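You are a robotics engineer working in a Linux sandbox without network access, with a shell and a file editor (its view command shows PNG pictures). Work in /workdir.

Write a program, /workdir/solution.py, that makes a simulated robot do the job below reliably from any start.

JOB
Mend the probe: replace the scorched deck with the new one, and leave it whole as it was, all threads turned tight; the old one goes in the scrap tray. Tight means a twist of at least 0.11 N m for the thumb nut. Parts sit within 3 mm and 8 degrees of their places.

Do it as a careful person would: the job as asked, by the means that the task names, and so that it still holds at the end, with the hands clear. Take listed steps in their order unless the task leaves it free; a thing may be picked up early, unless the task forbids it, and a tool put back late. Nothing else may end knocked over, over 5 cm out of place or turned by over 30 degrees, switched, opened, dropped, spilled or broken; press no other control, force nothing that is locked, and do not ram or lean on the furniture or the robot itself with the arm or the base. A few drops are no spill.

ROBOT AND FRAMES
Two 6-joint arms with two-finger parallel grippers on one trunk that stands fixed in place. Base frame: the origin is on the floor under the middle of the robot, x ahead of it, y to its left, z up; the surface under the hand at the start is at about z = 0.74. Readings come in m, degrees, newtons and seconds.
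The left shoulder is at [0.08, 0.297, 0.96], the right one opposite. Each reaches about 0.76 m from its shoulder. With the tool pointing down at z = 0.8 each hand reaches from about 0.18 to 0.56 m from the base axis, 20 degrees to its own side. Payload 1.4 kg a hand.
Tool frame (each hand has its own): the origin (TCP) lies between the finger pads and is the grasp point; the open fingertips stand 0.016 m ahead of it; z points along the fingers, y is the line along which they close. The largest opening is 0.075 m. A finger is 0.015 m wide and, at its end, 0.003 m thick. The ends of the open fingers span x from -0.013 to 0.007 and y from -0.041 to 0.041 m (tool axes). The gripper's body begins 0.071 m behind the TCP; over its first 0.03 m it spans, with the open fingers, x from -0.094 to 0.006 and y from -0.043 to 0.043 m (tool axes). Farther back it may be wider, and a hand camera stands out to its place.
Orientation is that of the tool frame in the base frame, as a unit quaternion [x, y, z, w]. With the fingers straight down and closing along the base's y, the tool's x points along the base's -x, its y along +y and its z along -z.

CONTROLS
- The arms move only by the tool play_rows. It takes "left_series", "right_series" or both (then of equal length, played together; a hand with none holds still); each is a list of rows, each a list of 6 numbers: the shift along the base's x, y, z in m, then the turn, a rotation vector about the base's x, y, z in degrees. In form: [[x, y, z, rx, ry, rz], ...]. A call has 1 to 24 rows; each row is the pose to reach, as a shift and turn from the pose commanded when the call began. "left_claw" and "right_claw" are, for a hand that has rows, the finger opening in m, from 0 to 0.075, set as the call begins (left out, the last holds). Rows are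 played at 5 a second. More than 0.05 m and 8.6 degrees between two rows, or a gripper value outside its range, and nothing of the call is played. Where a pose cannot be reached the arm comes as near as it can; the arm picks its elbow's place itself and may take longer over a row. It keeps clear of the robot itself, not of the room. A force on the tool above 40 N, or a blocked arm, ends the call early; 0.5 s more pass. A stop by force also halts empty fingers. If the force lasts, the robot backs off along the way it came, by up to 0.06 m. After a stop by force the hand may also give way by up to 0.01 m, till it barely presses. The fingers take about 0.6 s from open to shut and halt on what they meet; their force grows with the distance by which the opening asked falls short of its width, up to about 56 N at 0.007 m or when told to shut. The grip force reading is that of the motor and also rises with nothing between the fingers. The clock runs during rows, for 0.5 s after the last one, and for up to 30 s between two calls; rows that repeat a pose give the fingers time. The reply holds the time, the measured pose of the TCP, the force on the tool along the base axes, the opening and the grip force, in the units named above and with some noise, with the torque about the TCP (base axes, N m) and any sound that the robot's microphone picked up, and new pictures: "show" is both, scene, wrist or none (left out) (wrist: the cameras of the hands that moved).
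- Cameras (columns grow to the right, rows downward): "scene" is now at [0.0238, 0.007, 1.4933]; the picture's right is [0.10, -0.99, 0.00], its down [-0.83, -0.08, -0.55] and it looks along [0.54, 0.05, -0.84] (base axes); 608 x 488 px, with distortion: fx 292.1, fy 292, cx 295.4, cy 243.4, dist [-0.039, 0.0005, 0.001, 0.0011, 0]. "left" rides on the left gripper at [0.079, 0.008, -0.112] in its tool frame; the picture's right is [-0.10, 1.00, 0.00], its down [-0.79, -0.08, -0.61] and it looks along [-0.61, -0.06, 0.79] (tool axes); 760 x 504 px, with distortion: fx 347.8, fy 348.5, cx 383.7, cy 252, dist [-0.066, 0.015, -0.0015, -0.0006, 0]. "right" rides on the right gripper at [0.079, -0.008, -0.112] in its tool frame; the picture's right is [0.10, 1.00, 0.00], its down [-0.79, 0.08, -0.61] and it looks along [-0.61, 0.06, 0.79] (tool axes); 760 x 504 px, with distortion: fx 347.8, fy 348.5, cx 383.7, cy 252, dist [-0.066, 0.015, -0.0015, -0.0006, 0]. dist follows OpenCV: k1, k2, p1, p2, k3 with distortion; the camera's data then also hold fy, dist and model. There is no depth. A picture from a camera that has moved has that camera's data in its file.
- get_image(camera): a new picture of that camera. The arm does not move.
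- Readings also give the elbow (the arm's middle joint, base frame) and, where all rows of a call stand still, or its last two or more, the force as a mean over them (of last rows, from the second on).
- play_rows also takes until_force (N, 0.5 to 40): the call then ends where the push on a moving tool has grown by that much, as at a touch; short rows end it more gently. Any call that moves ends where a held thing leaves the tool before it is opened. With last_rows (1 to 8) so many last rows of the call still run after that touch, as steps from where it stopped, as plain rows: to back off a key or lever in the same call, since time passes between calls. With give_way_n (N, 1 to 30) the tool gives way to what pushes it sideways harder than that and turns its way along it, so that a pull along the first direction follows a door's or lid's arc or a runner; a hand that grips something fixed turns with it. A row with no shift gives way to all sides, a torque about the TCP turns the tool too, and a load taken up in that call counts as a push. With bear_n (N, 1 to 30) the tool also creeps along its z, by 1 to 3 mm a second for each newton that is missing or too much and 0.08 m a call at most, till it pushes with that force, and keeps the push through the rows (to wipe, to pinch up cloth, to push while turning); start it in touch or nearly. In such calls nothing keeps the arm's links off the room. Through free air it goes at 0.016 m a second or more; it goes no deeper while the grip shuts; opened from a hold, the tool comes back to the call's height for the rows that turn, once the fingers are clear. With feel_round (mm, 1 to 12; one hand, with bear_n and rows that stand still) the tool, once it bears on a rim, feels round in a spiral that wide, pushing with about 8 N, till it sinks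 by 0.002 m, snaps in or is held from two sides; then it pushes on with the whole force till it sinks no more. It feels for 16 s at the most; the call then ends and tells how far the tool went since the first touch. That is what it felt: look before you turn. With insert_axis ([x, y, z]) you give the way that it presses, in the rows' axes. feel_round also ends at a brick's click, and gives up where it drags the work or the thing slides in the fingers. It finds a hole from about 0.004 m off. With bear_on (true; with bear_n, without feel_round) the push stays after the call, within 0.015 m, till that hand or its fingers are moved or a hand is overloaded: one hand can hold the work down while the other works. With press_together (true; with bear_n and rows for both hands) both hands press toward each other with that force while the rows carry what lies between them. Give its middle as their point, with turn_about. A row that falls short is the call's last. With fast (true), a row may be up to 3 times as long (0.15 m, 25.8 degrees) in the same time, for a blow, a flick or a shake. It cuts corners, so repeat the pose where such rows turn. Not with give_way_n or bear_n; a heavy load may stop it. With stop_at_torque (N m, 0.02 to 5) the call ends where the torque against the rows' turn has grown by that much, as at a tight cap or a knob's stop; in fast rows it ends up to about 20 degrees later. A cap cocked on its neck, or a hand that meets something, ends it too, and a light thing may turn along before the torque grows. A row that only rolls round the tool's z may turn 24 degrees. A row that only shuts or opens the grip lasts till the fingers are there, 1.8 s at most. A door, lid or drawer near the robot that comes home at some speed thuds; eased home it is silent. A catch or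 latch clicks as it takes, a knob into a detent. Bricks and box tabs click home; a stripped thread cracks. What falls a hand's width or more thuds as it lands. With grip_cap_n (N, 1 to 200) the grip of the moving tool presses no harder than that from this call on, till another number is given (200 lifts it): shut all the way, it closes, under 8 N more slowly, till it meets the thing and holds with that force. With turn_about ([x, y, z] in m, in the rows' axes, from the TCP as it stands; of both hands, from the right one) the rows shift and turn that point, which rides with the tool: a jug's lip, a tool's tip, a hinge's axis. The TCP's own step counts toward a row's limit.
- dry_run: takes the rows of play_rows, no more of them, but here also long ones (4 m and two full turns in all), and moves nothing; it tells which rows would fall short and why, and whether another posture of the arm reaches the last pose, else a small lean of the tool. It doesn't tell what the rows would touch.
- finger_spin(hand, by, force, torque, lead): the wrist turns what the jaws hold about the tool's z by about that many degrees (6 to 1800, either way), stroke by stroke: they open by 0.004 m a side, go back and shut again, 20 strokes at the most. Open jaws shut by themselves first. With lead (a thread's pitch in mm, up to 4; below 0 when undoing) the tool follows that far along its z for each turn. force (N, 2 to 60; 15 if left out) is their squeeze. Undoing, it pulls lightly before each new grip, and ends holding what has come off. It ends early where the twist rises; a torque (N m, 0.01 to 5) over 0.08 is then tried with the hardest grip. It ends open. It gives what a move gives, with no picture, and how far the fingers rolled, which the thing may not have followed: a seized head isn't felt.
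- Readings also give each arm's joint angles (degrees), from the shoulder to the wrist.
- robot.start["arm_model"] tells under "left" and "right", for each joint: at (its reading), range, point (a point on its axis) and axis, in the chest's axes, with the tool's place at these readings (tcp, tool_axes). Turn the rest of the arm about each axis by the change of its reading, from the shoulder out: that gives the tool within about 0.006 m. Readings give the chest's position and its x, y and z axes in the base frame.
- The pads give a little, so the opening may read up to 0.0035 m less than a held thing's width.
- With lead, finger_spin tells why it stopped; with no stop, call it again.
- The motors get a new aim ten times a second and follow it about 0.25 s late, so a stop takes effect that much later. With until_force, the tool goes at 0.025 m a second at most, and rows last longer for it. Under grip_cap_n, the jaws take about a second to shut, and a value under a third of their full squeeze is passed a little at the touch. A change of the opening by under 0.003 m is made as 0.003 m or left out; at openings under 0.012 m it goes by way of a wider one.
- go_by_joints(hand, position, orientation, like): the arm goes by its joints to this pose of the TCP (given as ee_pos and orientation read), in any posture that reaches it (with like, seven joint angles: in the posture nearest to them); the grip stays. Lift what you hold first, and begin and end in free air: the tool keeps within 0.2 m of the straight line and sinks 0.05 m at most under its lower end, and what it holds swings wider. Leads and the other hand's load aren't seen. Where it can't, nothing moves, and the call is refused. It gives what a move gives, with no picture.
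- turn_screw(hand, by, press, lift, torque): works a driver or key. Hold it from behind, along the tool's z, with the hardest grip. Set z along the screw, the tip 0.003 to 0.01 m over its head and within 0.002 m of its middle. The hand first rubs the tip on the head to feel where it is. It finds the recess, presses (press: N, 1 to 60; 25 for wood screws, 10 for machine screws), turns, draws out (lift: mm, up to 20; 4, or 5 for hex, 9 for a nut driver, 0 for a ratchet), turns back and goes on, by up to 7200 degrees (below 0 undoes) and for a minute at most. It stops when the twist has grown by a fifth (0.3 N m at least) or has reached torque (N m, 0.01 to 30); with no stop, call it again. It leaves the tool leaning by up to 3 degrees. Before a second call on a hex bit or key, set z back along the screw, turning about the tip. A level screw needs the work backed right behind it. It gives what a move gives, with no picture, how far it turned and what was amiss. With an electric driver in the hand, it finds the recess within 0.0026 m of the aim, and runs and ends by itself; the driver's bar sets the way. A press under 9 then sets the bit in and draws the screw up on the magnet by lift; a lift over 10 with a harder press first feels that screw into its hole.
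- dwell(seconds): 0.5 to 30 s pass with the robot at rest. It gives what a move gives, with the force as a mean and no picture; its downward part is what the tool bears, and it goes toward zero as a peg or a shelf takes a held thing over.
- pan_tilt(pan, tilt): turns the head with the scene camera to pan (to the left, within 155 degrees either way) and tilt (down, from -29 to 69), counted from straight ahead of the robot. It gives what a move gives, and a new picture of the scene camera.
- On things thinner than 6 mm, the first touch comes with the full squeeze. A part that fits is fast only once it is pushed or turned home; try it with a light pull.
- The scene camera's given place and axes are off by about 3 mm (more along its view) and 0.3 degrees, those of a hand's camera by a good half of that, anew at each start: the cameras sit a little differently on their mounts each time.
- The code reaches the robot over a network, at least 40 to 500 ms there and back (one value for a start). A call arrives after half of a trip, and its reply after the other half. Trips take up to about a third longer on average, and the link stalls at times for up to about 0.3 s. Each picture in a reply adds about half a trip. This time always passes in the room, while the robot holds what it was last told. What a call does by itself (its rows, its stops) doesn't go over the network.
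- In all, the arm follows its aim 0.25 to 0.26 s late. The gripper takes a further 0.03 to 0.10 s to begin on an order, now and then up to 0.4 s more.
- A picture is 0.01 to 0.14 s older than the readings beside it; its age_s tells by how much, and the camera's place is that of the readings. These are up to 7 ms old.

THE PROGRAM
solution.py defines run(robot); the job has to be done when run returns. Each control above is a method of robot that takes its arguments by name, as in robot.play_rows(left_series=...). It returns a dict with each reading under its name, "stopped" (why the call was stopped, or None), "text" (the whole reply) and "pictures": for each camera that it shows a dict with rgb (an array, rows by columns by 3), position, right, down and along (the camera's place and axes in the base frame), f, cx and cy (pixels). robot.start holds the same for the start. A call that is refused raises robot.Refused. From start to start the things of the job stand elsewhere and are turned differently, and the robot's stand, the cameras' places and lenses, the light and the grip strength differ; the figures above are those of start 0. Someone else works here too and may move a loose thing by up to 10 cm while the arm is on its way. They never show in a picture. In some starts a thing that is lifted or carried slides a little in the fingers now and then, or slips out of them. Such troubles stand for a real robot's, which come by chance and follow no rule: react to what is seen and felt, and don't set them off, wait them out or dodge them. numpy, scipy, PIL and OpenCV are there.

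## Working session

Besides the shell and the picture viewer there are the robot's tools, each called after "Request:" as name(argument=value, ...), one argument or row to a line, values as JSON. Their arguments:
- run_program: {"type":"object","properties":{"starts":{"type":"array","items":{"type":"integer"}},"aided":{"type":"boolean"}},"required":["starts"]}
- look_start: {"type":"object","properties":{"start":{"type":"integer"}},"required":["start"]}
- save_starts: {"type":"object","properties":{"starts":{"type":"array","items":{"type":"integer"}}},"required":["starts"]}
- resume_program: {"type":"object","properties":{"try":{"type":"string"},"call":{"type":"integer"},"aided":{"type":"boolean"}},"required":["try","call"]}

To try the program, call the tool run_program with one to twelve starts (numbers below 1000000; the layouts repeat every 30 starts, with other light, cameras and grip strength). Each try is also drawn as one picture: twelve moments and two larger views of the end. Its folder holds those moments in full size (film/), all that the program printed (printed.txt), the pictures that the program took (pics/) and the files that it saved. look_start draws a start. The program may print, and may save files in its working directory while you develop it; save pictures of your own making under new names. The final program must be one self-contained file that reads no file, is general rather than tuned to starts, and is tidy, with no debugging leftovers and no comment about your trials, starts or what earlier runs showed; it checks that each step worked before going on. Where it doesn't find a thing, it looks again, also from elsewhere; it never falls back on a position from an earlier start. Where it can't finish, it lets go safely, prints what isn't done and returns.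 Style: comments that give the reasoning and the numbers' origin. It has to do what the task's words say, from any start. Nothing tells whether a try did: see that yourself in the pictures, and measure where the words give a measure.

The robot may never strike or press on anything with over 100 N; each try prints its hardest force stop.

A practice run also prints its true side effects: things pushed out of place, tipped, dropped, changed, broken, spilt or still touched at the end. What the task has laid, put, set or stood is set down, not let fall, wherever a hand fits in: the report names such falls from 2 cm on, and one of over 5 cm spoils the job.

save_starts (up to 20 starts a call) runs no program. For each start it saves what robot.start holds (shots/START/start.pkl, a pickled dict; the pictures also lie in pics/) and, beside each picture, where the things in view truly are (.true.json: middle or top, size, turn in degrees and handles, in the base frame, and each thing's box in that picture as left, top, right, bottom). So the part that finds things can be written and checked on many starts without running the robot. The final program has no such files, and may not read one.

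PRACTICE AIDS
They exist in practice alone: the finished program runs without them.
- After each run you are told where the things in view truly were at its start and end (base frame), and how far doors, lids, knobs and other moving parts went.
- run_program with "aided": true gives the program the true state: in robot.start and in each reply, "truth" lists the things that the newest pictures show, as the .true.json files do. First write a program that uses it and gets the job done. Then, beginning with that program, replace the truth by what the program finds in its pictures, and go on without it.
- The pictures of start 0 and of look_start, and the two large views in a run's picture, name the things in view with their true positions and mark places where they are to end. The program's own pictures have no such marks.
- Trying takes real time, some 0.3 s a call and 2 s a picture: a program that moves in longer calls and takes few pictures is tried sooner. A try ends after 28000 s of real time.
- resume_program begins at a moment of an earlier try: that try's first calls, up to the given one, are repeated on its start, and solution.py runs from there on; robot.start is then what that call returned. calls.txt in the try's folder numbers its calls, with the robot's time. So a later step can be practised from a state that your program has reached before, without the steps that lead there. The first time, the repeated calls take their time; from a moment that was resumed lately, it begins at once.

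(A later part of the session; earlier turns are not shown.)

```bash
cd /workdir && ls src dev && cat build.sh && cat src/a_base.py && cat src/b_vision.py
```

```text
dev:
__pycache__
arm.py
arm2.py
cam.py
dv.py
exp.py
exp2.py
fing.py
fit.py
hand.py
kin.py
main.py
plot.py
rec.py
s26a.pkl
s26b_0.pkl
s26b_1.pkl
s26b_10.pkl
s26b_11.pkl
s26b_12.pkl
s26b_13.pkl
s26b_14.pkl
s26b_15.pkl
s26b_16.pkl
s26b_17.pkl
s26b_18.pkl
s26b_19.pkl
s26b_2.pkl
s26b_20.pkl
s26b_21.pkl
s26b_22.pkl
s26b_23.pkl
s26b_24.pkl
s26b_25.pkl
s26b_26.pkl
s26b_27.pkl
s26b_28.pkl
s26b_29.pkl
s26b_3.pkl
s26b_4.pkl
s26b_5.pkl
s26b_6.pkl
s26b_7.pkl
s26b_8.pkl
s26b_9.pkl
s26c.pkl
s26c_cameradeck.pkl
s26c_compassdeck.pkl
s26c_probelid.pkl
s26c_probeshell.pkl
s26c_radiodeck.pkl
s26c_thumbnut.pkl
sh.py
src_old
st_26_air.pkl
st_26_camera.pkl
st_26_compass.pkl
st_26_lid.pkl
st_26_mid.pkl
st_26_near.pkl
st_26_new.pkl
st_26_nut.pkl
st_26_old.pkl
st_26_radio.pkl
st_26_shell.pkl
state.pkl
t1.py
t2.py
t3.py
t4.py
t5.py
t6.py

src:
a_base.py
b_vision.py
c_parts.py
d_arm.py
e_job.py
e_plan.py
f_job.py
#!/bin/sh
cat /workdir/src/*.py > /workdir/dev/main.py
"""Mend the probe."""
import cv2
import numpy as np
from scipy.ndimage import gaussian_filter1d
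from scipy.spatial.transform import Rotation

rad, deg, norm = np.radians, np.degrees, np.linalg.norm
MM = 1e-3
TABLE = 0.74
UP = np.array([0.0, 0.0, 1.0])
AHEAD = np.array([0.48, 0.0])  # the middle of what both hands reach


class Trouble(Exception):
    """A step that could not be done; the text says which."""


def rot(vector):
    return Rotation.from_rotvec(vector).as_matrix()


def rotvec(matrix):
    return Rotation.from_matrix(matrix).as_rotvec()


def unit(v):
    return v / norm(v, axis=-1, keepdims=True)


def wrap(angle):
    return (angle + 180) % 360 - 180


def turned(yaw):
    return rot(UP * rad(yaw))


def yaw_of(R):
    return deg(np.arctan2(R[1, 0], R[0, 0]))


def heading_of(R):
    """The yaw of a hand, by the line along which its fingers close."""
    return deg(np.arctan2(-R[0, 1], R[1, 1]))


def tilt_of(R):
    return deg(np.arccos(np.clip(R[2, 2], -1, 1)))


def orient(yaw, pitch=0.0):
    """Fingers down, the camera behind them as seen along yaw; pitch swings the fingers ahead."""
    return turned(yaw) @ rot([0, -rad(pitch), 0]) @ np.diag([-1.0, 1.0, -1.0])


def at(xy, height=0.0):
    """The point so high above a place on the table."""
    return np.array([xy[0], xy[1], TABLE + height])


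def apart(a, b):
    return norm(a[..., :2] - b[..., :2], axis=-1)


def lattice(*axes):
    return np.stack(np.meshgrid(*axes), -1).reshape(-1, len(axes)).astype(float)


def cheapest(options, surcharge):
    """The best of (cost, *choice), or None. The surcharge is slow to work out, so it is asked only
    of choices that can still win; it is infinite for those that are ruled out."""
    best, least = None, np.inf
    for cost, *choice in sorted(options, key=lambda option: option[0]):
        if cost >= least - 0.1:
            break
        total = cost + surcharge(*choice)
        if total < least:
            best, least = (total, *choice), total
    return best


# ---------------------------------------------------------------------------------------------
# Pictures and the fitting of outlines
# ---------------------------------------------------------------------------------------------

# Directions in RGB: how the inside of an outline differs from what lies outside it.
ANY = np.zeros(3)
DARK, LIGHT = -unit(np.ones(3)), unit(np.ones(3))
RED, GREEN = unit(np.array([2.0, -1, -1])), unit(np.array([-0.55, 0.80, -0.25]))
BLUE, PURPLE = unit(np.array([-0.65, -0.10, 0.75])), unit(np.array([-0.14, -0.63, 0.77]))
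YELLOW = unit(np.array([0.54, 0.26, -0.80]))


class View:
    """A picture with its lens and its place (t, R) in the base frame."""

    def __init__(self, picture):
        self.img = picture["rgb"].astype(np.float32)
        self.K = np.array([[picture["f"], 0, picture["cx"]],
                           [0, picture.get("fy", picture["f"]), picture["cy"]], [0, 0, 1.0]])
        self.dist = np.array(picture.get("dist", np.zeros(5)), float)
        u, _, vt = np.linalg.svd(np.c_[picture["right"], picture["down"], picture["along"]])
        self.R, self.t = u @ vt, np.array(picture["position"], float)
        self.blocked = np.zeros(self.img.shape[:2], np.float32)

    def px(self, points):
        """Pixels of base-frame points; what lies behind or far beside the lens lands off the picture."""
        c = (points - self.t) @ self.R
        x, y = (np.clip(c[..., k] / np.maximum(c[..., 2], 1e-4), -1.6, 1.6) for k in (0, 1))
        k1, k2, p1, p2, k3 = self.dist
        r = x * x + y * y
        g = 1 + r * (k1 + r * (k2 + r * k3))
        u = x * g + 2 * p1 * x * y + p2 * (r + 2 * x * x)
        v = y * g + p1 * (r + 2 * y * y) + 2 * p2 * x * y
        return np.stack([u * self.K[0, 0] + self.K[0, 2], v * self.K[1, 1] + self.K[1, 2]], -1)

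    def sample(self, uv, image=None):
        image = self.img if image is None else image
        m = np.asarray(uv, np.float32).reshape(-1, uv.shape[-2], 2)
        out = cv2.remap(image, m[..., 0], m[..., 1], cv2.INTER_LINEAR, borderMode=cv2.BORDER_REPLICATE)
        return out.reshape(uv.shape[:-1] + image.shape[2:])

    def sees(self, uv):
        size = np.array(self.img.shape[1::-1])
        return (uv > 3).all(-1) & (uv < size - 4).all(-1) & (self.sample(uv, self.blocked) < 0.01)

    def block(self, points, margin=3):
        """Leave out of all fits what the hull of these points covers."""
        hull = cv2.convexHull(np.round(self.px(points)).astype(np.int32))
        cv2.fillPoly(self.blocked, [hull], 1)
        cv2.polylines(self.blocked, [hull], True, 1, 2 * margin)

    def from_above(self, xy, reach, height, cell):
        """The picture redrawn on a level plane: its points, their colours, and which are in sight."""
        steps = np.arange(-reach, reach + cell / 2, cell)
        points = at(xy, height) + np.stack(np.broadcast_arrays(steps[:, None], steps, 0.0), -1)
        uv = self.px(points)
        return points, self.sample(uv), self.sees(uv)

    def likeness(self, colours, hue):
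        """0..1 for how clearly colours have this hue. Most of a picture is grey: that sets the white."""
        c = colours / unit(np.median(self.img[::4, ::4].reshape(-1, 3), axis=0))
        c = (c - c.mean(-1, keepdims=True)) / (c.mean(-1, keepdims=True) + 10)
        along = c @ hue
        return np.clip((along - 1.8 * norm(c - along[..., None] * hue, axis=-1) - 0.05) / 0.15, 0, 1)


class Shape:
    """Edges of a thing, and upright cylinders that hide edges, in its own frame; given in mm."""

    def __init__(self):
        self.solids, self.rings, self.flanks, self.lines = [], [], [], []

    def solid(self, r, z0, z1, x=0, y=0):
        self.solids.append(np.array([x, y, r, z0, z1]) * MM)
        return self

    def ring(self, r, z, inside=ANY, x=0, y=0):
        self.rings.append((*np.array([x, y, r, z]) * MM, inside))
        return self

    def flank(self, r, z0, z1, inside=ANY, x=0, y=0):
        self.flanks.append((*np.array([x, y, r, z0, z1]) * MM, inside))
        return self

    def line(self, a, b, inside=ANY):
        self.lines.append((np.array(a) * MM, np.array(b) * MM, inside))
        return self

    def box(self, x0, x1, y0, y1, z, inside=ANY):
        corners = [(x0, y0, z), (x1, y0, z), (x1, y1, z), (x0, y1, z)]
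        for k in range(4):
            self.line(corners[k - 1], corners[k], inside)
        return self

    def outline(self, eye, gap):
        """Points on the edges that an eye sees, about gap apart, their tangents and inside colours."""
        pieces = []
        for x, y, r, z, inside in self.rings:
            a = np.linspace(0, 2 * np.pi, max(12, int(2 * np.pi * r / gap)), endpoint=False)
            pieces.append((np.c_[x + r * np.cos(a), y + r * np.sin(a), 0 * a + z],
                           np.c_[-np.sin(a), np.cos(a), 0 * a] * np.sign(eye[2] - z), inside))
        lines = list(self.lines)
        for x, y, r, z0, z1, inside in self.flanks:
            dx, dy = eye[:2] - [x, y]
            if np.hypot(dx, dy) > 1.2 * r:
                for side in (1, -1):
                    a = np.arctan2(dy, dx) + side * np.arccos(r / np.hypot(dx, dy))
                    ends = [np.array([x + r * np.cos(a), y + r * np.sin(a), z]) for z in (z0, z1)]
                    lines.append((*ends[::side], inside))
        for a, b, inside in lines:
            n = max(2, int(norm(np.cross(b - a, unit(eye - a))) / gap))
            pieces.append((a + (np.arange(n)[:, None] + 0.5) / n * (b - a), np.tile(unit(b - a), (n, 1)), inside))
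        points, tangents = (np.vstack([piece[k] for piece in pieces]) for k in (0, 1))
        inside = np.vstack([np.tile(piece[2], (len(piece[0]), 1)) for piece in pieces])
        ray, seen = eye - points, np.ones(len(points), bool)
        for x, y, r, z0, z1 in self.solids:  # shrunk by 0.2 mm, so that none hides its own edges
            o = points[:, :2] - [x, y]
            a, b = (ray[:, :2] ** 2).sum(1) + 1e-12, (o * ray[:, :2]).sum(1)
            root = np.sqrt(np.maximum(b * b - a * ((o * o).sum(1) - (r - 2e-4) ** 2), 0))
            levels = np.sort((np.array([[z0 + 2e-4], [z1 - 2e-4]]) - points[:, 2]) / ray[:, 2], axis=0)
            enter = np.maximum(np.maximum((-b - root) / a, levels[0]), 0)
            seen &= enter >= np.minimum((-b + root) / a, levels[1])
        return points[seen], tangents[seen], inside[seen]


class Edges:
    """Edge strength along the normals of a drawn outline, and how the outline moves with its pose."""

    def __init__(self, view, shape, p, R, span):
        points, tangents, inside = shape.outline((view.t - p) @ R, 2.5 * norm(view.t - p) / view.K[0, 0])
        arms = points @ R.T
        uv = view.px(p + arms)
        keep = view.sees(uv)
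        self.count, self.share = int(keep.sum()), keep.mean()
        if self.count < 12:
            return
        arms, uv, inside = arms[keep], uv[keep], inside[keep]
        along = unit(view.px(p + arms + 1e-4 * tangents[keep] @ R.T) - uv)
        normal = np.c_[-along[:, 1], along[:, 0]]
        shift = np.stack([((view.px(p + arms + 1e-5 * e) - uv) * normal).sum(1) / 1e-5 for e in np.eye(3)], 1)
        self.J = np.c_[shift, np.cross(arms, shift)]
        self.uv, self.normal = uv, normal
        steps = np.arange(-span - 2, span + 2.01, 0.5)
        profile = sum(view.sample(uv[:, None] + normal[:, None] * steps[:, None] + along[:, None] * k)
                      for k in (-1, 0, 1)) / 3
        slope = 2 * gaussian_filter1d(profile, 1.6, axis=1, order=1)[:, 4:-4]
        signed = np.maximum(-(slope * inside[:, None]).sum(2), 0)
        self.steps = steps[4:-4]
        self.strength = e = np.where(inside.any(1)[:, None], signed, norm(slope, axis=2))
        self.crest = np.pad((e[:, 1:-1] >= e[:, :-2]) & (e[:, 1:-1] > e[:, 2:]), ((0, 0), (1, 1)))

    def refine(self, x, prior, weight, widths):
        """Robust least squares to the nearest crests; widths (px) narrow from round to round."""
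        e, rows = self.strength, np.arange(self.count)
        for width in widths:
            near = np.exp(-0.5 * ((self.steps - (self.J @ x)[:, None]) / (1.2 * width)) ** 2)
            k = np.clip((np.sqrt(e) * near * self.crest).argmax(1), 1, len(self.steps) - 2)
            a, b, c = e[rows, k - 1], e[rows, k], e[rows, k + 1]
            offset = self.steps[k] + 0.5 * np.clip(0.5 * (a - c) / np.minimum(a - 2 * b + c, -1e-6), -1, 1)
            b = b * self.crest[rows, k]
            w = b * b / (b * b + 16) / (1 + ((offset - self.J @ x) / width) ** 2) ** 2
            self.information = self.J.T @ (self.J * w[:, None])
            x = np.linalg.solve(self.information + weight, self.J.T @ (w * offset) + weight @ prior)
        # Grain gives slopes of up to about 2.5 grey levels a pixel.
        self.met = (np.abs(offset - self.J @ x) < 0.8) & (b > 2.5)
        return x

    def consensus(self, prior, weight):
        """The pose that most edges agree on, from many random sets of six crests."""
        e = self.strength
        chance = (e * e / (e * e + 36) * self.crest).ravel() ** 2 + 1e-9
        drawn = np.random.default_rng(0).choice(e.size, (1500, 6), p=chance / chance.sum())
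        point, step = np.divmod(drawn, len(self.steps))
        Jt = self.J[point].transpose(0, 2, 1)
        poses = np.linalg.solve(Jt @ self.J[point] + weight,
                                Jt @ self.steps[step][..., None] + (weight @ prior)[:, None])[..., 0]

        def score(xs):
            k = np.round((xs @ self.J.T - self.steps[0]) * 2).astype(int)
            hit = e[np.arange(self.count), np.clip(k, 0, len(self.steps) - 1)] * (k >= 0) * (k < len(self.steps))
            return (hit * hit / (hit * hit + 25)).sum(1) - ((xs - prior) @ weight * (xs - prior)).sum(1)

        best = np.vstack([poses[np.argsort(-score(poses))[:12]], np.zeros(6)])
        best = np.array([self.refine(x, prior, weight, (2, 1.2, 0.8)) for x in best])
        return best[score(best).argmax()]


class Fit:
    """The pose of a shape in a view. doubt: of the first guess, sideways and in height (mm), in tilt
    and in yaw (degrees). good: the share of the outline in sight that meets an edge."""

    def __init__(self, view, shape, p, R, doubt, spans=(10, 4)):
        side, height, tilt, yaw = doubt
        weight = np.diag(np.r_[np.array([side, side, height]) * MM, rad([tilt, tilt, yaw])] ** -2.0)
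        self.p, self.R, self.good = p, R, 0.0
        for span in (*spans, 0, 0):
            self.edges = edges = Edges(view, shape, self.p, self.R, max(span, 3))
            if edges.count < 12 or edges.share < 0.2:
                return
            prior = np.r_[p - self.p, rotvec(R @ self.R.T)]
            x = edges.consensus(prior, weight) if span else edges.refine(np.zeros(6), prior, weight, (1, 0.7, 0.5))
            self.p, self.R = self.p + x[:3], rot(x[3:]) @ self.R
        self.good = edges.met.mean()


def find_discs(view, xy, reach, radius, height, hue):
    """Places within reach of xy where a level disc of this radius and hue may be, the best first."""
    cell = max(0.001, 0.7 * norm(view.t - at(xy, height)) / view.K[0, 0])
    points, colours, seen = view.from_above(xy, reach + 1.5 * radius, height, cell)
    n = int(1.4 * radius / cell)
    dx, dy = np.mgrid[-n:n + 1, -n:n + 1] * cell
    r = np.hypot(dx, dy)

    def mean(image, kernel, factor=1.0):
        kernel = (kernel * factor / kernel.sum()).astype(np.float32)
        return cv2.filter2D((image * seen).astype(np.float32), -1, kernel, borderType=cv2.BORDER_CONSTANT)

    # Doubled angles make an edge count whichever of its sides is the brighter.
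    gx, gy = np.gradient(cv2.GaussianBlur(colours, (0, 0), 1.0), axis=(0, 1))
    energy = (gx * gx + gy * gy).sum(2) + 6
    rim, angle = np.exp(-0.5 * ((r - radius) / cell) ** 2), 2 * np.arctan2(dy, dx)
    score = (mean((gx * gx - gy * gy).sum(2) / energy, rim, np.cos(angle))
             + mean(2 * (gx * gy).sum(2) / energy, rim, np.sin(angle)))
    if hue is not None:
        like = view.likeness(colours, hue)
        inside = mean(like, r < radius)
        score = (score + inside - mean(like, (r > 1.2 * radius) & (r < 1.4 * radius))) * (inside > 0.2)
    score = score * (apart(points, xy) < reach)
    peak = (score == cv2.dilate(score, np.ones((n, n), np.uint8))) & (score > 0.15)
    return [at(p) for p in points[peak][np.argsort(-score[peak])]]


class Table:
    """Where the scene camera sees bare table: smooth, and of the tint that most of it has."""
    CELL = 0.005

    def __init__(self, view):
        self.points, colours, seen = view.from_above(AHEAD, 0.7, 0.0, self.CELL)
        colours = cv2.GaussianBlur(colours, (0, 0), 0.8)
        grey = colours.mean(-1) + 1
        tint = colours / grey[..., None]
        middle = (np.abs(self.points[..., :2] - AHEAD) < [0.13, 0.3]).all(-1)
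        # Shadows dim the table by up to 40 %, but softly: under 4 % from cell to cell.
        bare = (seen & (norm(tint - np.median(tint[middle], axis=0), axis=-1) < 0.09)
                & (grey > 0.5 * np.median(grey[middle])) & (norm(np.gradient(np.log(grey)), axis=0) < 0.045))
        labels = cv2.connectedComponents(bare.astype(np.uint8), connectivity=4)[1]
        bare = (labels == np.bincount(labels[middle & bare], minlength=1).argmax()).astype(np.uint8)
        self.map = self.CELL * (cv2.distanceTransform(bare, cv2.DIST_L2, 5)
                                - cv2.distanceTransform(1 - bare, cv2.DIST_L2, 5))

    def room(self, p):
        """How far the table is bare around a place; below zero, how far it is to bare table."""
        cells = np.round((p[..., :2] - self.points[0, 0, :2]) / self.CELL).astype(int).clip(0, len(self.map) - 1)
        return self.map[cells[..., 0], cells[..., 1]]

    def spots(self, radius):
        points = self.points[::3, ::3].reshape(-1, 3)
        return points[self.room(points) > radius]
```

```bash
cd /workdir && cat src/c_parts.py && cat src/d_arm.py
```

```text
# ---------------------------------------------------------------------------------------------
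# The things of the job. Sizes are measured on close pictures of them; a thing's origin is the
# middle of its underside, and a deck's x points at its key hole.
# ---------------------------------------------------------------------------------------------

BASE_TOP, KEY_TOP, ROD_TOP = 0.030, 0.094, 0.124  # above the table
KEY_ARM = 17  # mm from the rod to the key rod


class Part:
    """In mm: radius and face of its disc, its whole height, its underside's height in the probe, and
    the height over its underside at which the fingertips hold it. squeeze in N; pitch of the hand
    that takes it off the probe or puts it on."""

    def __init__(self, name, hue, radius, face, top, seat, grip, squeeze, pitch=0):
        self.name, self.hue, self.squeeze, self.pitch = name, hue, squeeze, pitch
        self.radius, self.face, self.top, self.seat, self.grip = np.array([radius, face, top, seat, grip]) * MM
        self.width, self.keyed = 2 * self.radius, name.endswith("deck")
        self.p, self.R = None, np.eye(3)

    @property
    def opening(self):
        return min(self.width + 0.02, 0.075)

    def draw(self, shape, z=0.0, marks=True):
        """Add the part's edges to a shape, its underside z mm up."""
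        r, face = self.radius / MM, z + self.face / MM
        if self.name == "shell":
            return shape.ring(r, face).ring(26, face).ring(r, z).flank(r, z, face)
        shape.solid(r, z, face).ring(r, face).ring(r, z).flank(r, z, face)
        if self.keyed:
            shape.solid(6, face, z + 18).ring(6, z + 18)
            if marks:
                shape.ring(2.1, face, DARK, x=KEY_ARM).box(-4.2, 7.8, 9.4, 18.4, face + 1.4)
        elif marks:
            shape.ring(2.8, face, DARK)
        return shape

    def shape(self, marks=True):
        return self.draw(Shape(), marks=marks or not self.keyed)

    def candidates(self, view, xy, reach, floor=0.0):
        return [(p + floor * UP, np.eye(3)) for p in
                find_discs(view, xy, reach, self.radius, floor + self.face, self.hue)]

    def hull(self):
        a = np.linspace(0, 2 * np.pi, 24)
        rims = [np.c_[self.radius * np.cos(a), self.radius * np.sin(a), 0 * a + z] for z in (0, self.face)]
        return self.p + np.vstack(rims) @ self.R.T

    def gap(self, points):
        """How far these points are from the part."""
        return np.hypot(np.maximum(apart(points, self.p) - self.radius, 0),
                        np.maximum(points[..., 2] - self.p[2] - self.top, 0))


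class Probe(Part):
    """The base with the parts that are on it. It is carried by the nut."""

    def __init__(self, decks, shell, lid, nut):
        super().__init__("probe", RED, 29, 112, 131, 0, 117, 200)
        self.stack, self.shell, self.lid, self.width = [*decks, shell, lid, nut], shell, lid, nut.width

    def shape(self, marks=True):
        shape = Shape().solid(29, 0, 30).ring(29, 0, DARK).flank(29, 0, 30, DARK)
        if self.lid in self.stack:
            return self.lid.draw(shape.solid(29, 30, 102), 102, marks=False)
        if self.shell in self.stack:
            return shape.solid(29, 30, 84).ring(25, 94).ring(6, 102).flank(2.5, 102, 120)
        for deck in self.stack:
            deck.draw(shape, deck.seat / MM, marks=False)
        return shape.ring(29, 30).flank(2.5, 30 + 18 * len(self.stack), 120)

    def candidates(self, view, xy, reach, floor=0.0):
        discs = [(part.radius, part.seat + part.face, part.hue) for part in self.stack if part.hue is not None]
        radius, face, hue = discs[-1] if discs else (self.radius, BASE_TOP, None)
        return [(p, np.eye(3)) for p in find_discs(view, xy, reach, radius, face, hue)]


class Tray:
    name, keyed, radius, top, floor = "scrap tray", False, 0.05, 0.025, 0.004
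    HALF = np.array([0.065, 0.05])  # outside; the walls are 4 mm thick

    def __init__(self):
        self.p, self.R = None, np.eye(3)

    def shape(self, marks=True):
        return Shape().box(-65, 65, -50, 50, 25, RED).box(-61, 61, -46, 46, 25).box(-65, 65, -50, 50, 0, RED)

    def candidates(self, view, xy, reach, floor=0.0):
        """The pose at which its rectangle covers the most red, with the least red around it."""
        cell = 0.004
        points, colours, seen = view.from_above(xy, reach + 0.1, 0.015, cell)
        red = ((view.likeness(colours, RED) - 0.5) * seen).astype(np.float32)
        offsets = np.moveaxis(np.mgrid[-26:27, -26:27], 0, -1) * cell
        best = []
        for yaw in range(0, 180, 6):
            beyond = (np.abs(offsets @ turned(yaw)[:2, :2]) - self.HALF).max(-1)
            inside, frame = beyond < 0, (beyond > 0.004) & (beyond < 0.02)
            kernel = (inside / inside.sum() - 0.5 * frame / frame.sum()).astype(np.float32)
            score = cv2.filter2D(red, -1, kernel, borderType=cv2.BORDER_CONSTANT) * (apart(points, xy) < reach)
            best.append((score.max(), at(points.reshape(-1, 3)[score.argmax()]), turned(yaw)))
        score, p, R = max(best, key=lambda found: found[0])
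        return [(p, R)] if score > 0.3 else []

    def hull(self):
        return self.p + lattice([-1, 1], [-1, 1], [0, 1]) * np.r_[self.HALF, self.top] @ self.R.T

    def gap(self, points):
        """How far these points are from the walls."""
        local = (points - self.p) @ self.R
        beyond = np.abs(local[..., :2]) - self.HALF
        aside = norm(np.maximum(beyond, 0), axis=-1) + np.maximum(-beyond.max(-1) - 0.004, 0)
        return np.hypot(aside, np.maximum(local[..., 2] - self.top, 0))


def key_yaw(view, p, R, hue):
    """By how much a deck's key hole is turned from R's x. Seen from the hub, the black chip lies to the
    left of that hole, the bright can to its right and the lettering opposite."""
    yaws = rad(np.arange(0, 360, 2.0))[:, None]

    def patch(xs, ys, z):
        x, y = (g.ravel() * MM for g in np.meshgrid(xs, ys))
        local = np.stack(np.broadcast_arrays(x * np.cos(yaws) - y * np.sin(yaws),
                                             x * np.sin(yaws) + y * np.cos(yaws), z * MM), -1)
        return view.sample(view.px(p + local @ R.T))

    around = patch([13.5, 20.5], [-1, 0, 1], 10)
    plain = np.median(around.reshape(-1, 3), axis=0)

    def coloured(colours):
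        return np.clip((colours / colours.mean(-1, keepdims=True).clip(5) - 1) @ hue
                       / ((plain / plain.mean() - 1) @ hue), 0, 1).mean(1)

    def bright(colours):
        return colours.mean((1, 2))

    along = np.linspace(-3.5, 6.5, 6)
    chip, can = patch(along, [11, 14, 17], 11), patch(along, [-11, -14, -17], 12.5)
    beside = patch([-7, 10], [-17, -14, -11, 11, 14, 17], 10)
    hole = patch([16, 17, 18], [-1, 0, 1], 10)
    score = (2 * coloured(beside) - coloured(chip) - coloured(can) + coloured(around)
             - np.clip(bright(hole) / bright(around), 0.4, 1.1))
    return float(deg(yaws[score.argmax(), 0]))


# ---------------------------------------------------------------------------------------------
# An arm: joint-space aims that allow for friction, and a model of where the tool truly is
# ---------------------------------------------------------------------------------------------

JOINTS = [0, 1, 3, 4, 5, 6]  # of the seven angles read, the third never moves
# Measured in free air: by how much each joint stops short of its aim, and N m per radian of lag.
LAG = rad([0.2, 0.75, 0.5, 0.55, 0.45, 0.4])
STIFFNESS = np.array([80.0, 80, 80, 10, 10, 10])
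# A finger's outline as the hand's camera sees it: tool x, outward from the pad, tool z.
FINGER = MM * np.array([(6.7, 22.2, -47.9), (6.6, 7.2, -11.8), (6.5, 2.4, 15.5), (5.8, 0, 15.6),
                        (-4.4, 0, 15.6), (-16.6, 0, 2.1), (-34.5, 1, -17.8)])
# Points on the hand, to keep it off things: its body and wrist, its camera, and one finger.
BODY = MM * np.vstack([lattice([-94, -61, -27, 6], [-45, -15, 15, 45], [-71, -105, -140, -180]),
                       lattice([64, 94], [-23, 0, 23], [-97, -127]), [(40, 0, -105)]])
FINGER_SKIN = np.vstack([FINGER, MM * np.array([(-4.4, 3, 15.6), (-16.6, 4, 2.1), (6.6, 5, 2), (6.6, 15, -30),
                                                (-15, 9, -15), (-52, 4, -39), (-20, 15, -40), (7, 30, -62)])])


def hand_points(p, R, opening):
    finger = FINGER_SKIN + [0, opening / 2, 0]
    return p + np.vstack([BODY, finger, finger * [1, -1, 1]]) @ R.T


class Arm:
    def __init__(self, robot, side):
        self.robot, self.side = robot, side
        model, chest = robot.start["arm_model"][side], np.array(robot.start["chest position"])
        self.q0, self.range = rad(np.array(model["at"])[JOINTS]), rad(np.array(model["range"])[JOINTS])
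        self.points, self.axes = np.array(model["point"])[JOINTS] + chest, unit(np.array(model["axis"])[JOINTS])
        self.p0 = np.array(model["tcp"]) + chest
        self.R0 = Rotation.from_matrix(np.array(model["tool_axes"]).T).as_matrix()
        self.shoulder, self.outward = self.points[0, :2], np.sign(self.points[0, 1])
        # What the readings miss: six joint offsets and the sag of three joints; then the place of the
        # thing being watched. A Kalman filter learns them from things that stand upright on the table.
        self.x = np.zeros(11)
        self.P = np.diag(np.r_[rad([1.5, 1, 1, 1.5, 1.5, 2, 0.3, 0.3, 0.7]), 0, 0] ** 2)
        self.watched = self.held = self.in_hand = None
        self.read(robot.start)
        self.aim, self.aim_known = self.q.copy(), False
        view = View(robot.start["pictures"][side])
        self.eye_R, self.eye_t = self.R.T @ view.R, self.R.T @ (view.t - self.p)
        self.find_own_camera(view)

    def forward(self, q):
        """Tool position, orientation and Jacobian."""
        R, t, axes, points = np.eye(3), np.zeros(3), [], []
        for axis, point, turn in zip(self.axes, self.points, rot(self.axes * (q - self.q0)[:, None])):
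            axes.append(R @ axis)
            points.append(R @ point + t)
            t, R = t + R @ (point - turn @ point), R @ turn
        p = R @ self.p0 + t
        return p, R @ self.R0, np.vstack([np.cross(axes, p - np.array(points)).T, np.transpose(axes)])

    def error_terms(self, q):
        """How the nine unknowns bend the joints; sag grows with the lever that gravity has."""
        terms = np.eye(6, 9)
        terms[1:4, 6:] = np.diag(self.forward(q)[2][2, 1:4] / 0.3)
        return terms

    def true_pose(self, q):
        return self.forward(q + self.error_terms(q) @ self.x[:9])

    def solve(self, p, R, q=None):
        """The readings at which the tool truly has this pose, or None if it is out of reach."""
        if q is None:
            bearing, mirror = self.bearing(p), np.sign(self.axes[0, 2])
            roll = np.clip(wrap(yaw_of(R) - 180 - bearing), -110, 110)
            q = rad([mirror * bearing, 25, 110, 45, 90, -mirror * roll])
        for _ in range(15):
            p1, R1, J = self.forward(q)
            miss = np.r_[p - p1, rotvec(R @ R1.T)]
            if np.abs(miss).max() < 1e-5:
                q = q - self.error_terms(q) @ self.x[:9]
                # The elbow stays bent by 12 degrees, and 2 degrees are left for the lead of the aims.
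                free = (q > self.range[:, 0] + rad(2)).all() and (q < self.range[:, 1] - rad(2)).all()
                return q if free and q[2] > rad(12) else None
            step = np.linalg.solve(J.T @ J + 1e-6 * np.eye(6), J.T @ miss)
            q = q + step * min(1, 0.4 / np.abs(step).max())
        return None

    def bearing(self, xy):
        return deg(np.arctan2(*(xy[:2] - self.shoulder)[::-1]))

    def read(self, reply):
        """Joint angles come to 0.1 degree and the TCP to 0.1 mm; the two together give finer angles."""
        get = lambda name: np.array(reply[f"{self.side}_{name}"])
        q = rad(get("joint angles")[JOINTS])
        p, R, J = self.forward(q)
        turn = rotvec(Rotation.from_quat(get("orientation")).as_matrix() @ R.T)
        self.q = q + np.linalg.lstsq(np.vstack([J[:3] / 5e-5, J[3:] / 6e-4, np.eye(6) / 5e-4]),
                                     np.r_[(get("ee_pos") - p) / 5e-5, turn / 6e-4, np.zeros(6)], rcond=None)[0]
        self.opening, self.force, self.torque = float(get("opening")), get("force"), get("ft_torque")
        self.p, self.R, self.J = self.true_pose(self.q)
        self.reply = reply

    def jump(self, q):
        """In free air only. go_by_joints takes an absolute pose, so after it the aim is known again."""
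        p, R, _ = self.forward(q)
        self.read(self.robot.go_by_joints(hand=self.side, position=p.tolist(),
                                          orientation=Rotation.from_matrix(R).as_quat().tolist()))
        self.aim, self.aim_known = q, True

    def play(self, aims, opening=None, squeeze=None, fast=False, look=False):
        """Pass through these joint aims, a row or more for each. With look, return the camera's view."""
        limit = np.array([0.05, rad(8.6)]) * (2.9 if fast else 0.97)
        rows, last = [], self.aim
        for aim in list(aims) + [aims[-1]] * look:  # a still row lets the arm settle for the picture
            aim = np.clip(aim, self.range[:, 0] + rad(0.5), self.range[:, 1] - rad(0.5))
            (p0, R0, _), (p1, R1, _) = self.forward(last), self.forward(aim)
            n = int(max(np.array([norm(p1 - p0), norm(rotvec(R1 @ R0.T))]) / limit)) + 1
            rows += [last + (aim - last) * k / n for k in range(1, n + 1)]
            last = aim
        while rows:
            batch, rows = rows[:24], rows[24:]
            p0, R0, _ = self.forward(self.aim)
            series = [np.r_[p - p0, deg(rotvec(R @ R0.T))].tolist() for p, R, _ in map(self.forward, batch)]
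            options = {f"{self.side}_claw": opening, "grip_cap_n": squeeze, "fast": fast or None,
                       "show": "wrist" if look and not rows else None}
            self.read(self.robot.play_rows(**{f"{self.side}_series": series},
                                           **{k: v for k, v in options.items() if v is not None}))
            self.aim = batch[-1]
            if self.reply["stopped"]:
                # The force reading is the motors' own, so it tells how far the aim now lies from the arm.
                self.aim = self.q - self.J.T @ np.r_[self.force, self.torque] / STIFFNESS
                self.aim_known = False
                raise Trouble(f"the {self.side} arm was stopped: {self.reply['stopped']}")
        return self.view(self.reply) if look else None

    def lead(self, path, press=0.0):
        """Aims for a path of joint angles: ahead by the lag of each joint that moves, and by what
        the joints must yield for a push of so many newtons straight down."""
        n = len(path) - 1
        return [b + np.clip((b - a) * n / rad(0.3), -1, 1) * LAG - self.forward(b)[2][2] * press / STIFFNESS
                for a, b in zip(path, path[1:])]

    def path(self, poses, start=None):
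        path = [self.q if start is None else start]
        for p, R in poses:
            path.append(self.solve(p, R, path[-1]))
            if path[-1] is None:
                raise Trouble(f"{np.round(p, 3)} is out of the {self.side} arm's reach")
        return path

    def go(self, p, R=None, step=0.02, press=0.0, **options):
        """Move the tool along a straight line, so far in each row."""
        turn = rotvec((self.R if R is None else R) @ self.R.T)
        n = int(max(norm(p - self.p) / step, norm(turn) / rad(7))) + 1
        poses = [(self.p + (p - self.p) * k / n, rot(turn * k / n) @ self.R) for k in range(1, n + 1)]
        return self.play(self.lead(self.path(poses), press), **options)

    def settle(self, p, R, side=0.001, height=0.0015, tries=5):
        """The joints stick and slip, so that a move lands about 1 mm off at random and a move of that
        size does nothing. Come in anew, from above and aside, until one lands well."""
        shift = np.zeros(3)
        for k in range(tries):
            miss = p - self.p
            if norm(miss[:2]) < side and abs(miss[2]) < height:
                return
            way = []
            if norm(miss) < 0.006:
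                across = R[:, 1] * np.sign(miss @ R[:, 1]) * (abs(miss @ R[:, 1]) > 0.6 * side)
                way = [(p + 0.007 * UP - 0.003 * across, R)] * 2
                shift += 0.5 * miss * (k > 0)
            start = way[0][0] if way else self.p
            n = int(norm(p - start) / 0.008) + 2
            way += [(start + (p + shift - start) * i / n, R) for i in range(1, n + 1)]
            self.play(self.lead(self.path(way)))

    def column(self, p, R, height):
        """Joint angles from p up to this height; drawn back toward the shoulder as far as reach demands."""
        inward, path, back = unit(np.r_[self.shoulder - p[:2], 0]), [], 0.0
        for z in np.linspace(p[2], max(p[2], height), max(int(np.ceil((height - p[2]) / 0.028)), 0) + 1):
            while (q := self.solve(np.r_[p[:2], z] + back * inward, R, path[-1] if path else None)) is None:
                back += 0.008
                if back > 0.2 or not path:
                    raise Trouble(f"{np.round(p, 3)} is out of the {self.side} arm's reach")
            path.append(q)
        return path

    def rise(self, height):
        if self.p[2] < height - 0.005:
            self.play(self.lead(self.column(self.p + 0.004 * UP, self.R, height + 0.001)) or [self.aim])
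        if not self.aim_known:
            self.jump(self.q)

    def travel(self, p, R, height, **options):
        """Up to this height, across by the joints (which meets no limit on the way), and down to p."""
        down = self.column(p, R, height)[::-1]
        self.rise(height)
        start, end = self.q, down[0]
        n = int(max(norm(self.true_pose(end)[0] - self.p) / 0.035, np.abs(end - start).max() / rad(7))) + 1
        across = [start + (end - start) * k / n for k in range(n + 1)]
        for k, q in enumerate(across):
            p1, R1, _ = self.true_pose(q)
            if 0 < k < n and p1[2] < height - 0.005:
                across[k] = self.column(p1, R1, height)[-1]
        return self.play(self.lead(across) + [end] * (len(down) > 1) + self.lead(down), **options)

    def hold(self, rows=1, **options):
        return self.play([self.aim] * rows, **options)

    def relax(self, rows=1, **options):
        """Aim where the arm is, so that it pushes on nothing."""
        return self.play([self.q] * rows, **options)

    def view(self, reply):
        view = View(reply["pictures"][self.side])
        view.R, view.t = self.R @ self.eye_R, self.p + self.R @ self.eye_t
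        for sign in (1, -1):
            finger = np.vstack([FINGER, MM * np.array([(7, 30, -62), (7, 2, -62), (-70, 2, -60)])])
            corners = self.p + ((finger + [0, self.opening / 2, 0]) * [1, sign, 1]) @ self.R.T
            view.block(corners[1:7])
            view.block(corners[[0, 1, 6, 7, 8, 9]])
        view.blocked[345:] = 1  # from this row on the gripper's body fills the picture
        return view

    def find_own_camera(self, view):
        """The camera sits up to a few mm from where it is said to; the fingers' outline shows where."""
        shape = Shape()
        for sign in (1, -1):
            corners = (FINGER + [0, self.opening / 2, 0]) * [1, sign, 1] / MM
            for a, b in zip(corners, corners[1:]):
                shape.line(*(a, b)[::sign], DARK)
        fit = Fit(view, shape, self.p, self.R, (3, 3, 0.01, 0.01), (16, 5))
        if fit.good > 0.6:
            self.eye_t = self.eye_t - self.R.T @ (fit.p - self.p)

    def errors(self, p):
        """How the nine unknowns shift and tilt what the camera sees at p."""
        return np.vstack([self.J[:3] + np.cross(self.J[3:].T, p - self.p).T, self.J[3:5]])

    def doubt(self, p):
        """For a Fit at p: twice what the filter itself doubts, and no less than 2 mm and 0.7 degrees."""
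        H = self.errors(p) @ self.error_terms(self.q)
        spread = 2 * np.sqrt(np.diag(H @ self.P[:9, :9] @ H.T))
        return 3 + spread[2] / MM, 2 + spread[2] / MM, 0.7 + deg(spread[3:].max()), 1

    def learn(self, view, fit, thing, height=0.0):
        """The fit is of a thing that stands upright, so high over the table, and has not moved since
        it became the watched one. Correct the model by it, and the view and the fit to match."""
        if thing is not self.watched:
            self.watched, self.x[9:] = thing, fit.p[:2]
            self.P[9:], self.P[:, 9:] = 0, 0
            self.P[9, 9] = self.P[10, 10] = 0.02 ** 2
        moves = self.errors(fit.p)
        H = np.c_[moves @ self.error_terms(self.q), -np.eye(5, 2)]
        miss = np.r_[at(self.x[9:], height) - fit.p, np.cross(fit.R[:, 2], UP)[:2]]
        # Noise: the fit's (neighbouring edge points err alike, hence the 9), backlash, and the model's.
        noise = (np.linalg.inv(fit.edges.information / 9 + np.diag([0.05 ** -2] * 3 + [0.3 ** -2] * 3))[:5, :5]
                 + moves @ np.diag(rad([0.1, 0.07, 0.05, 0.06, 0.1, 0.12]) ** 2) @ moves.T
                 + np.diag(np.r_[0.3 * MM, 0.3 * MM, 0.8 * MM, rad([0.1, 0.1])] ** 2))
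        S = H @ self.P @ H.T + noise
        self.surprise = miss @ np.linalg.solve(S, miss)
        if self.surprise > 30:  # five standard deviations: the thing has moved or does not stand upright
            log("   SURPRISE %.0f" % self.surprise, miss * 1e3)
            self.watched = None
            return
        gain = self.P @ H.T @ np.linalg.inv(S)
        self.x, self.P = self.x + gain @ miss, self.P - gain @ S @ gain.T
        p, R = self.p, self.R
        self.p, self.R, self.J = self.true_pose(self.q)
        for posed, place in ((view, "t"), (fit, "p")):
            setattr(posed, place, self.p + self.R @ R.T @ (getattr(posed, place) - p))
            posed.R = self.R @ R.T @ posed.R
```

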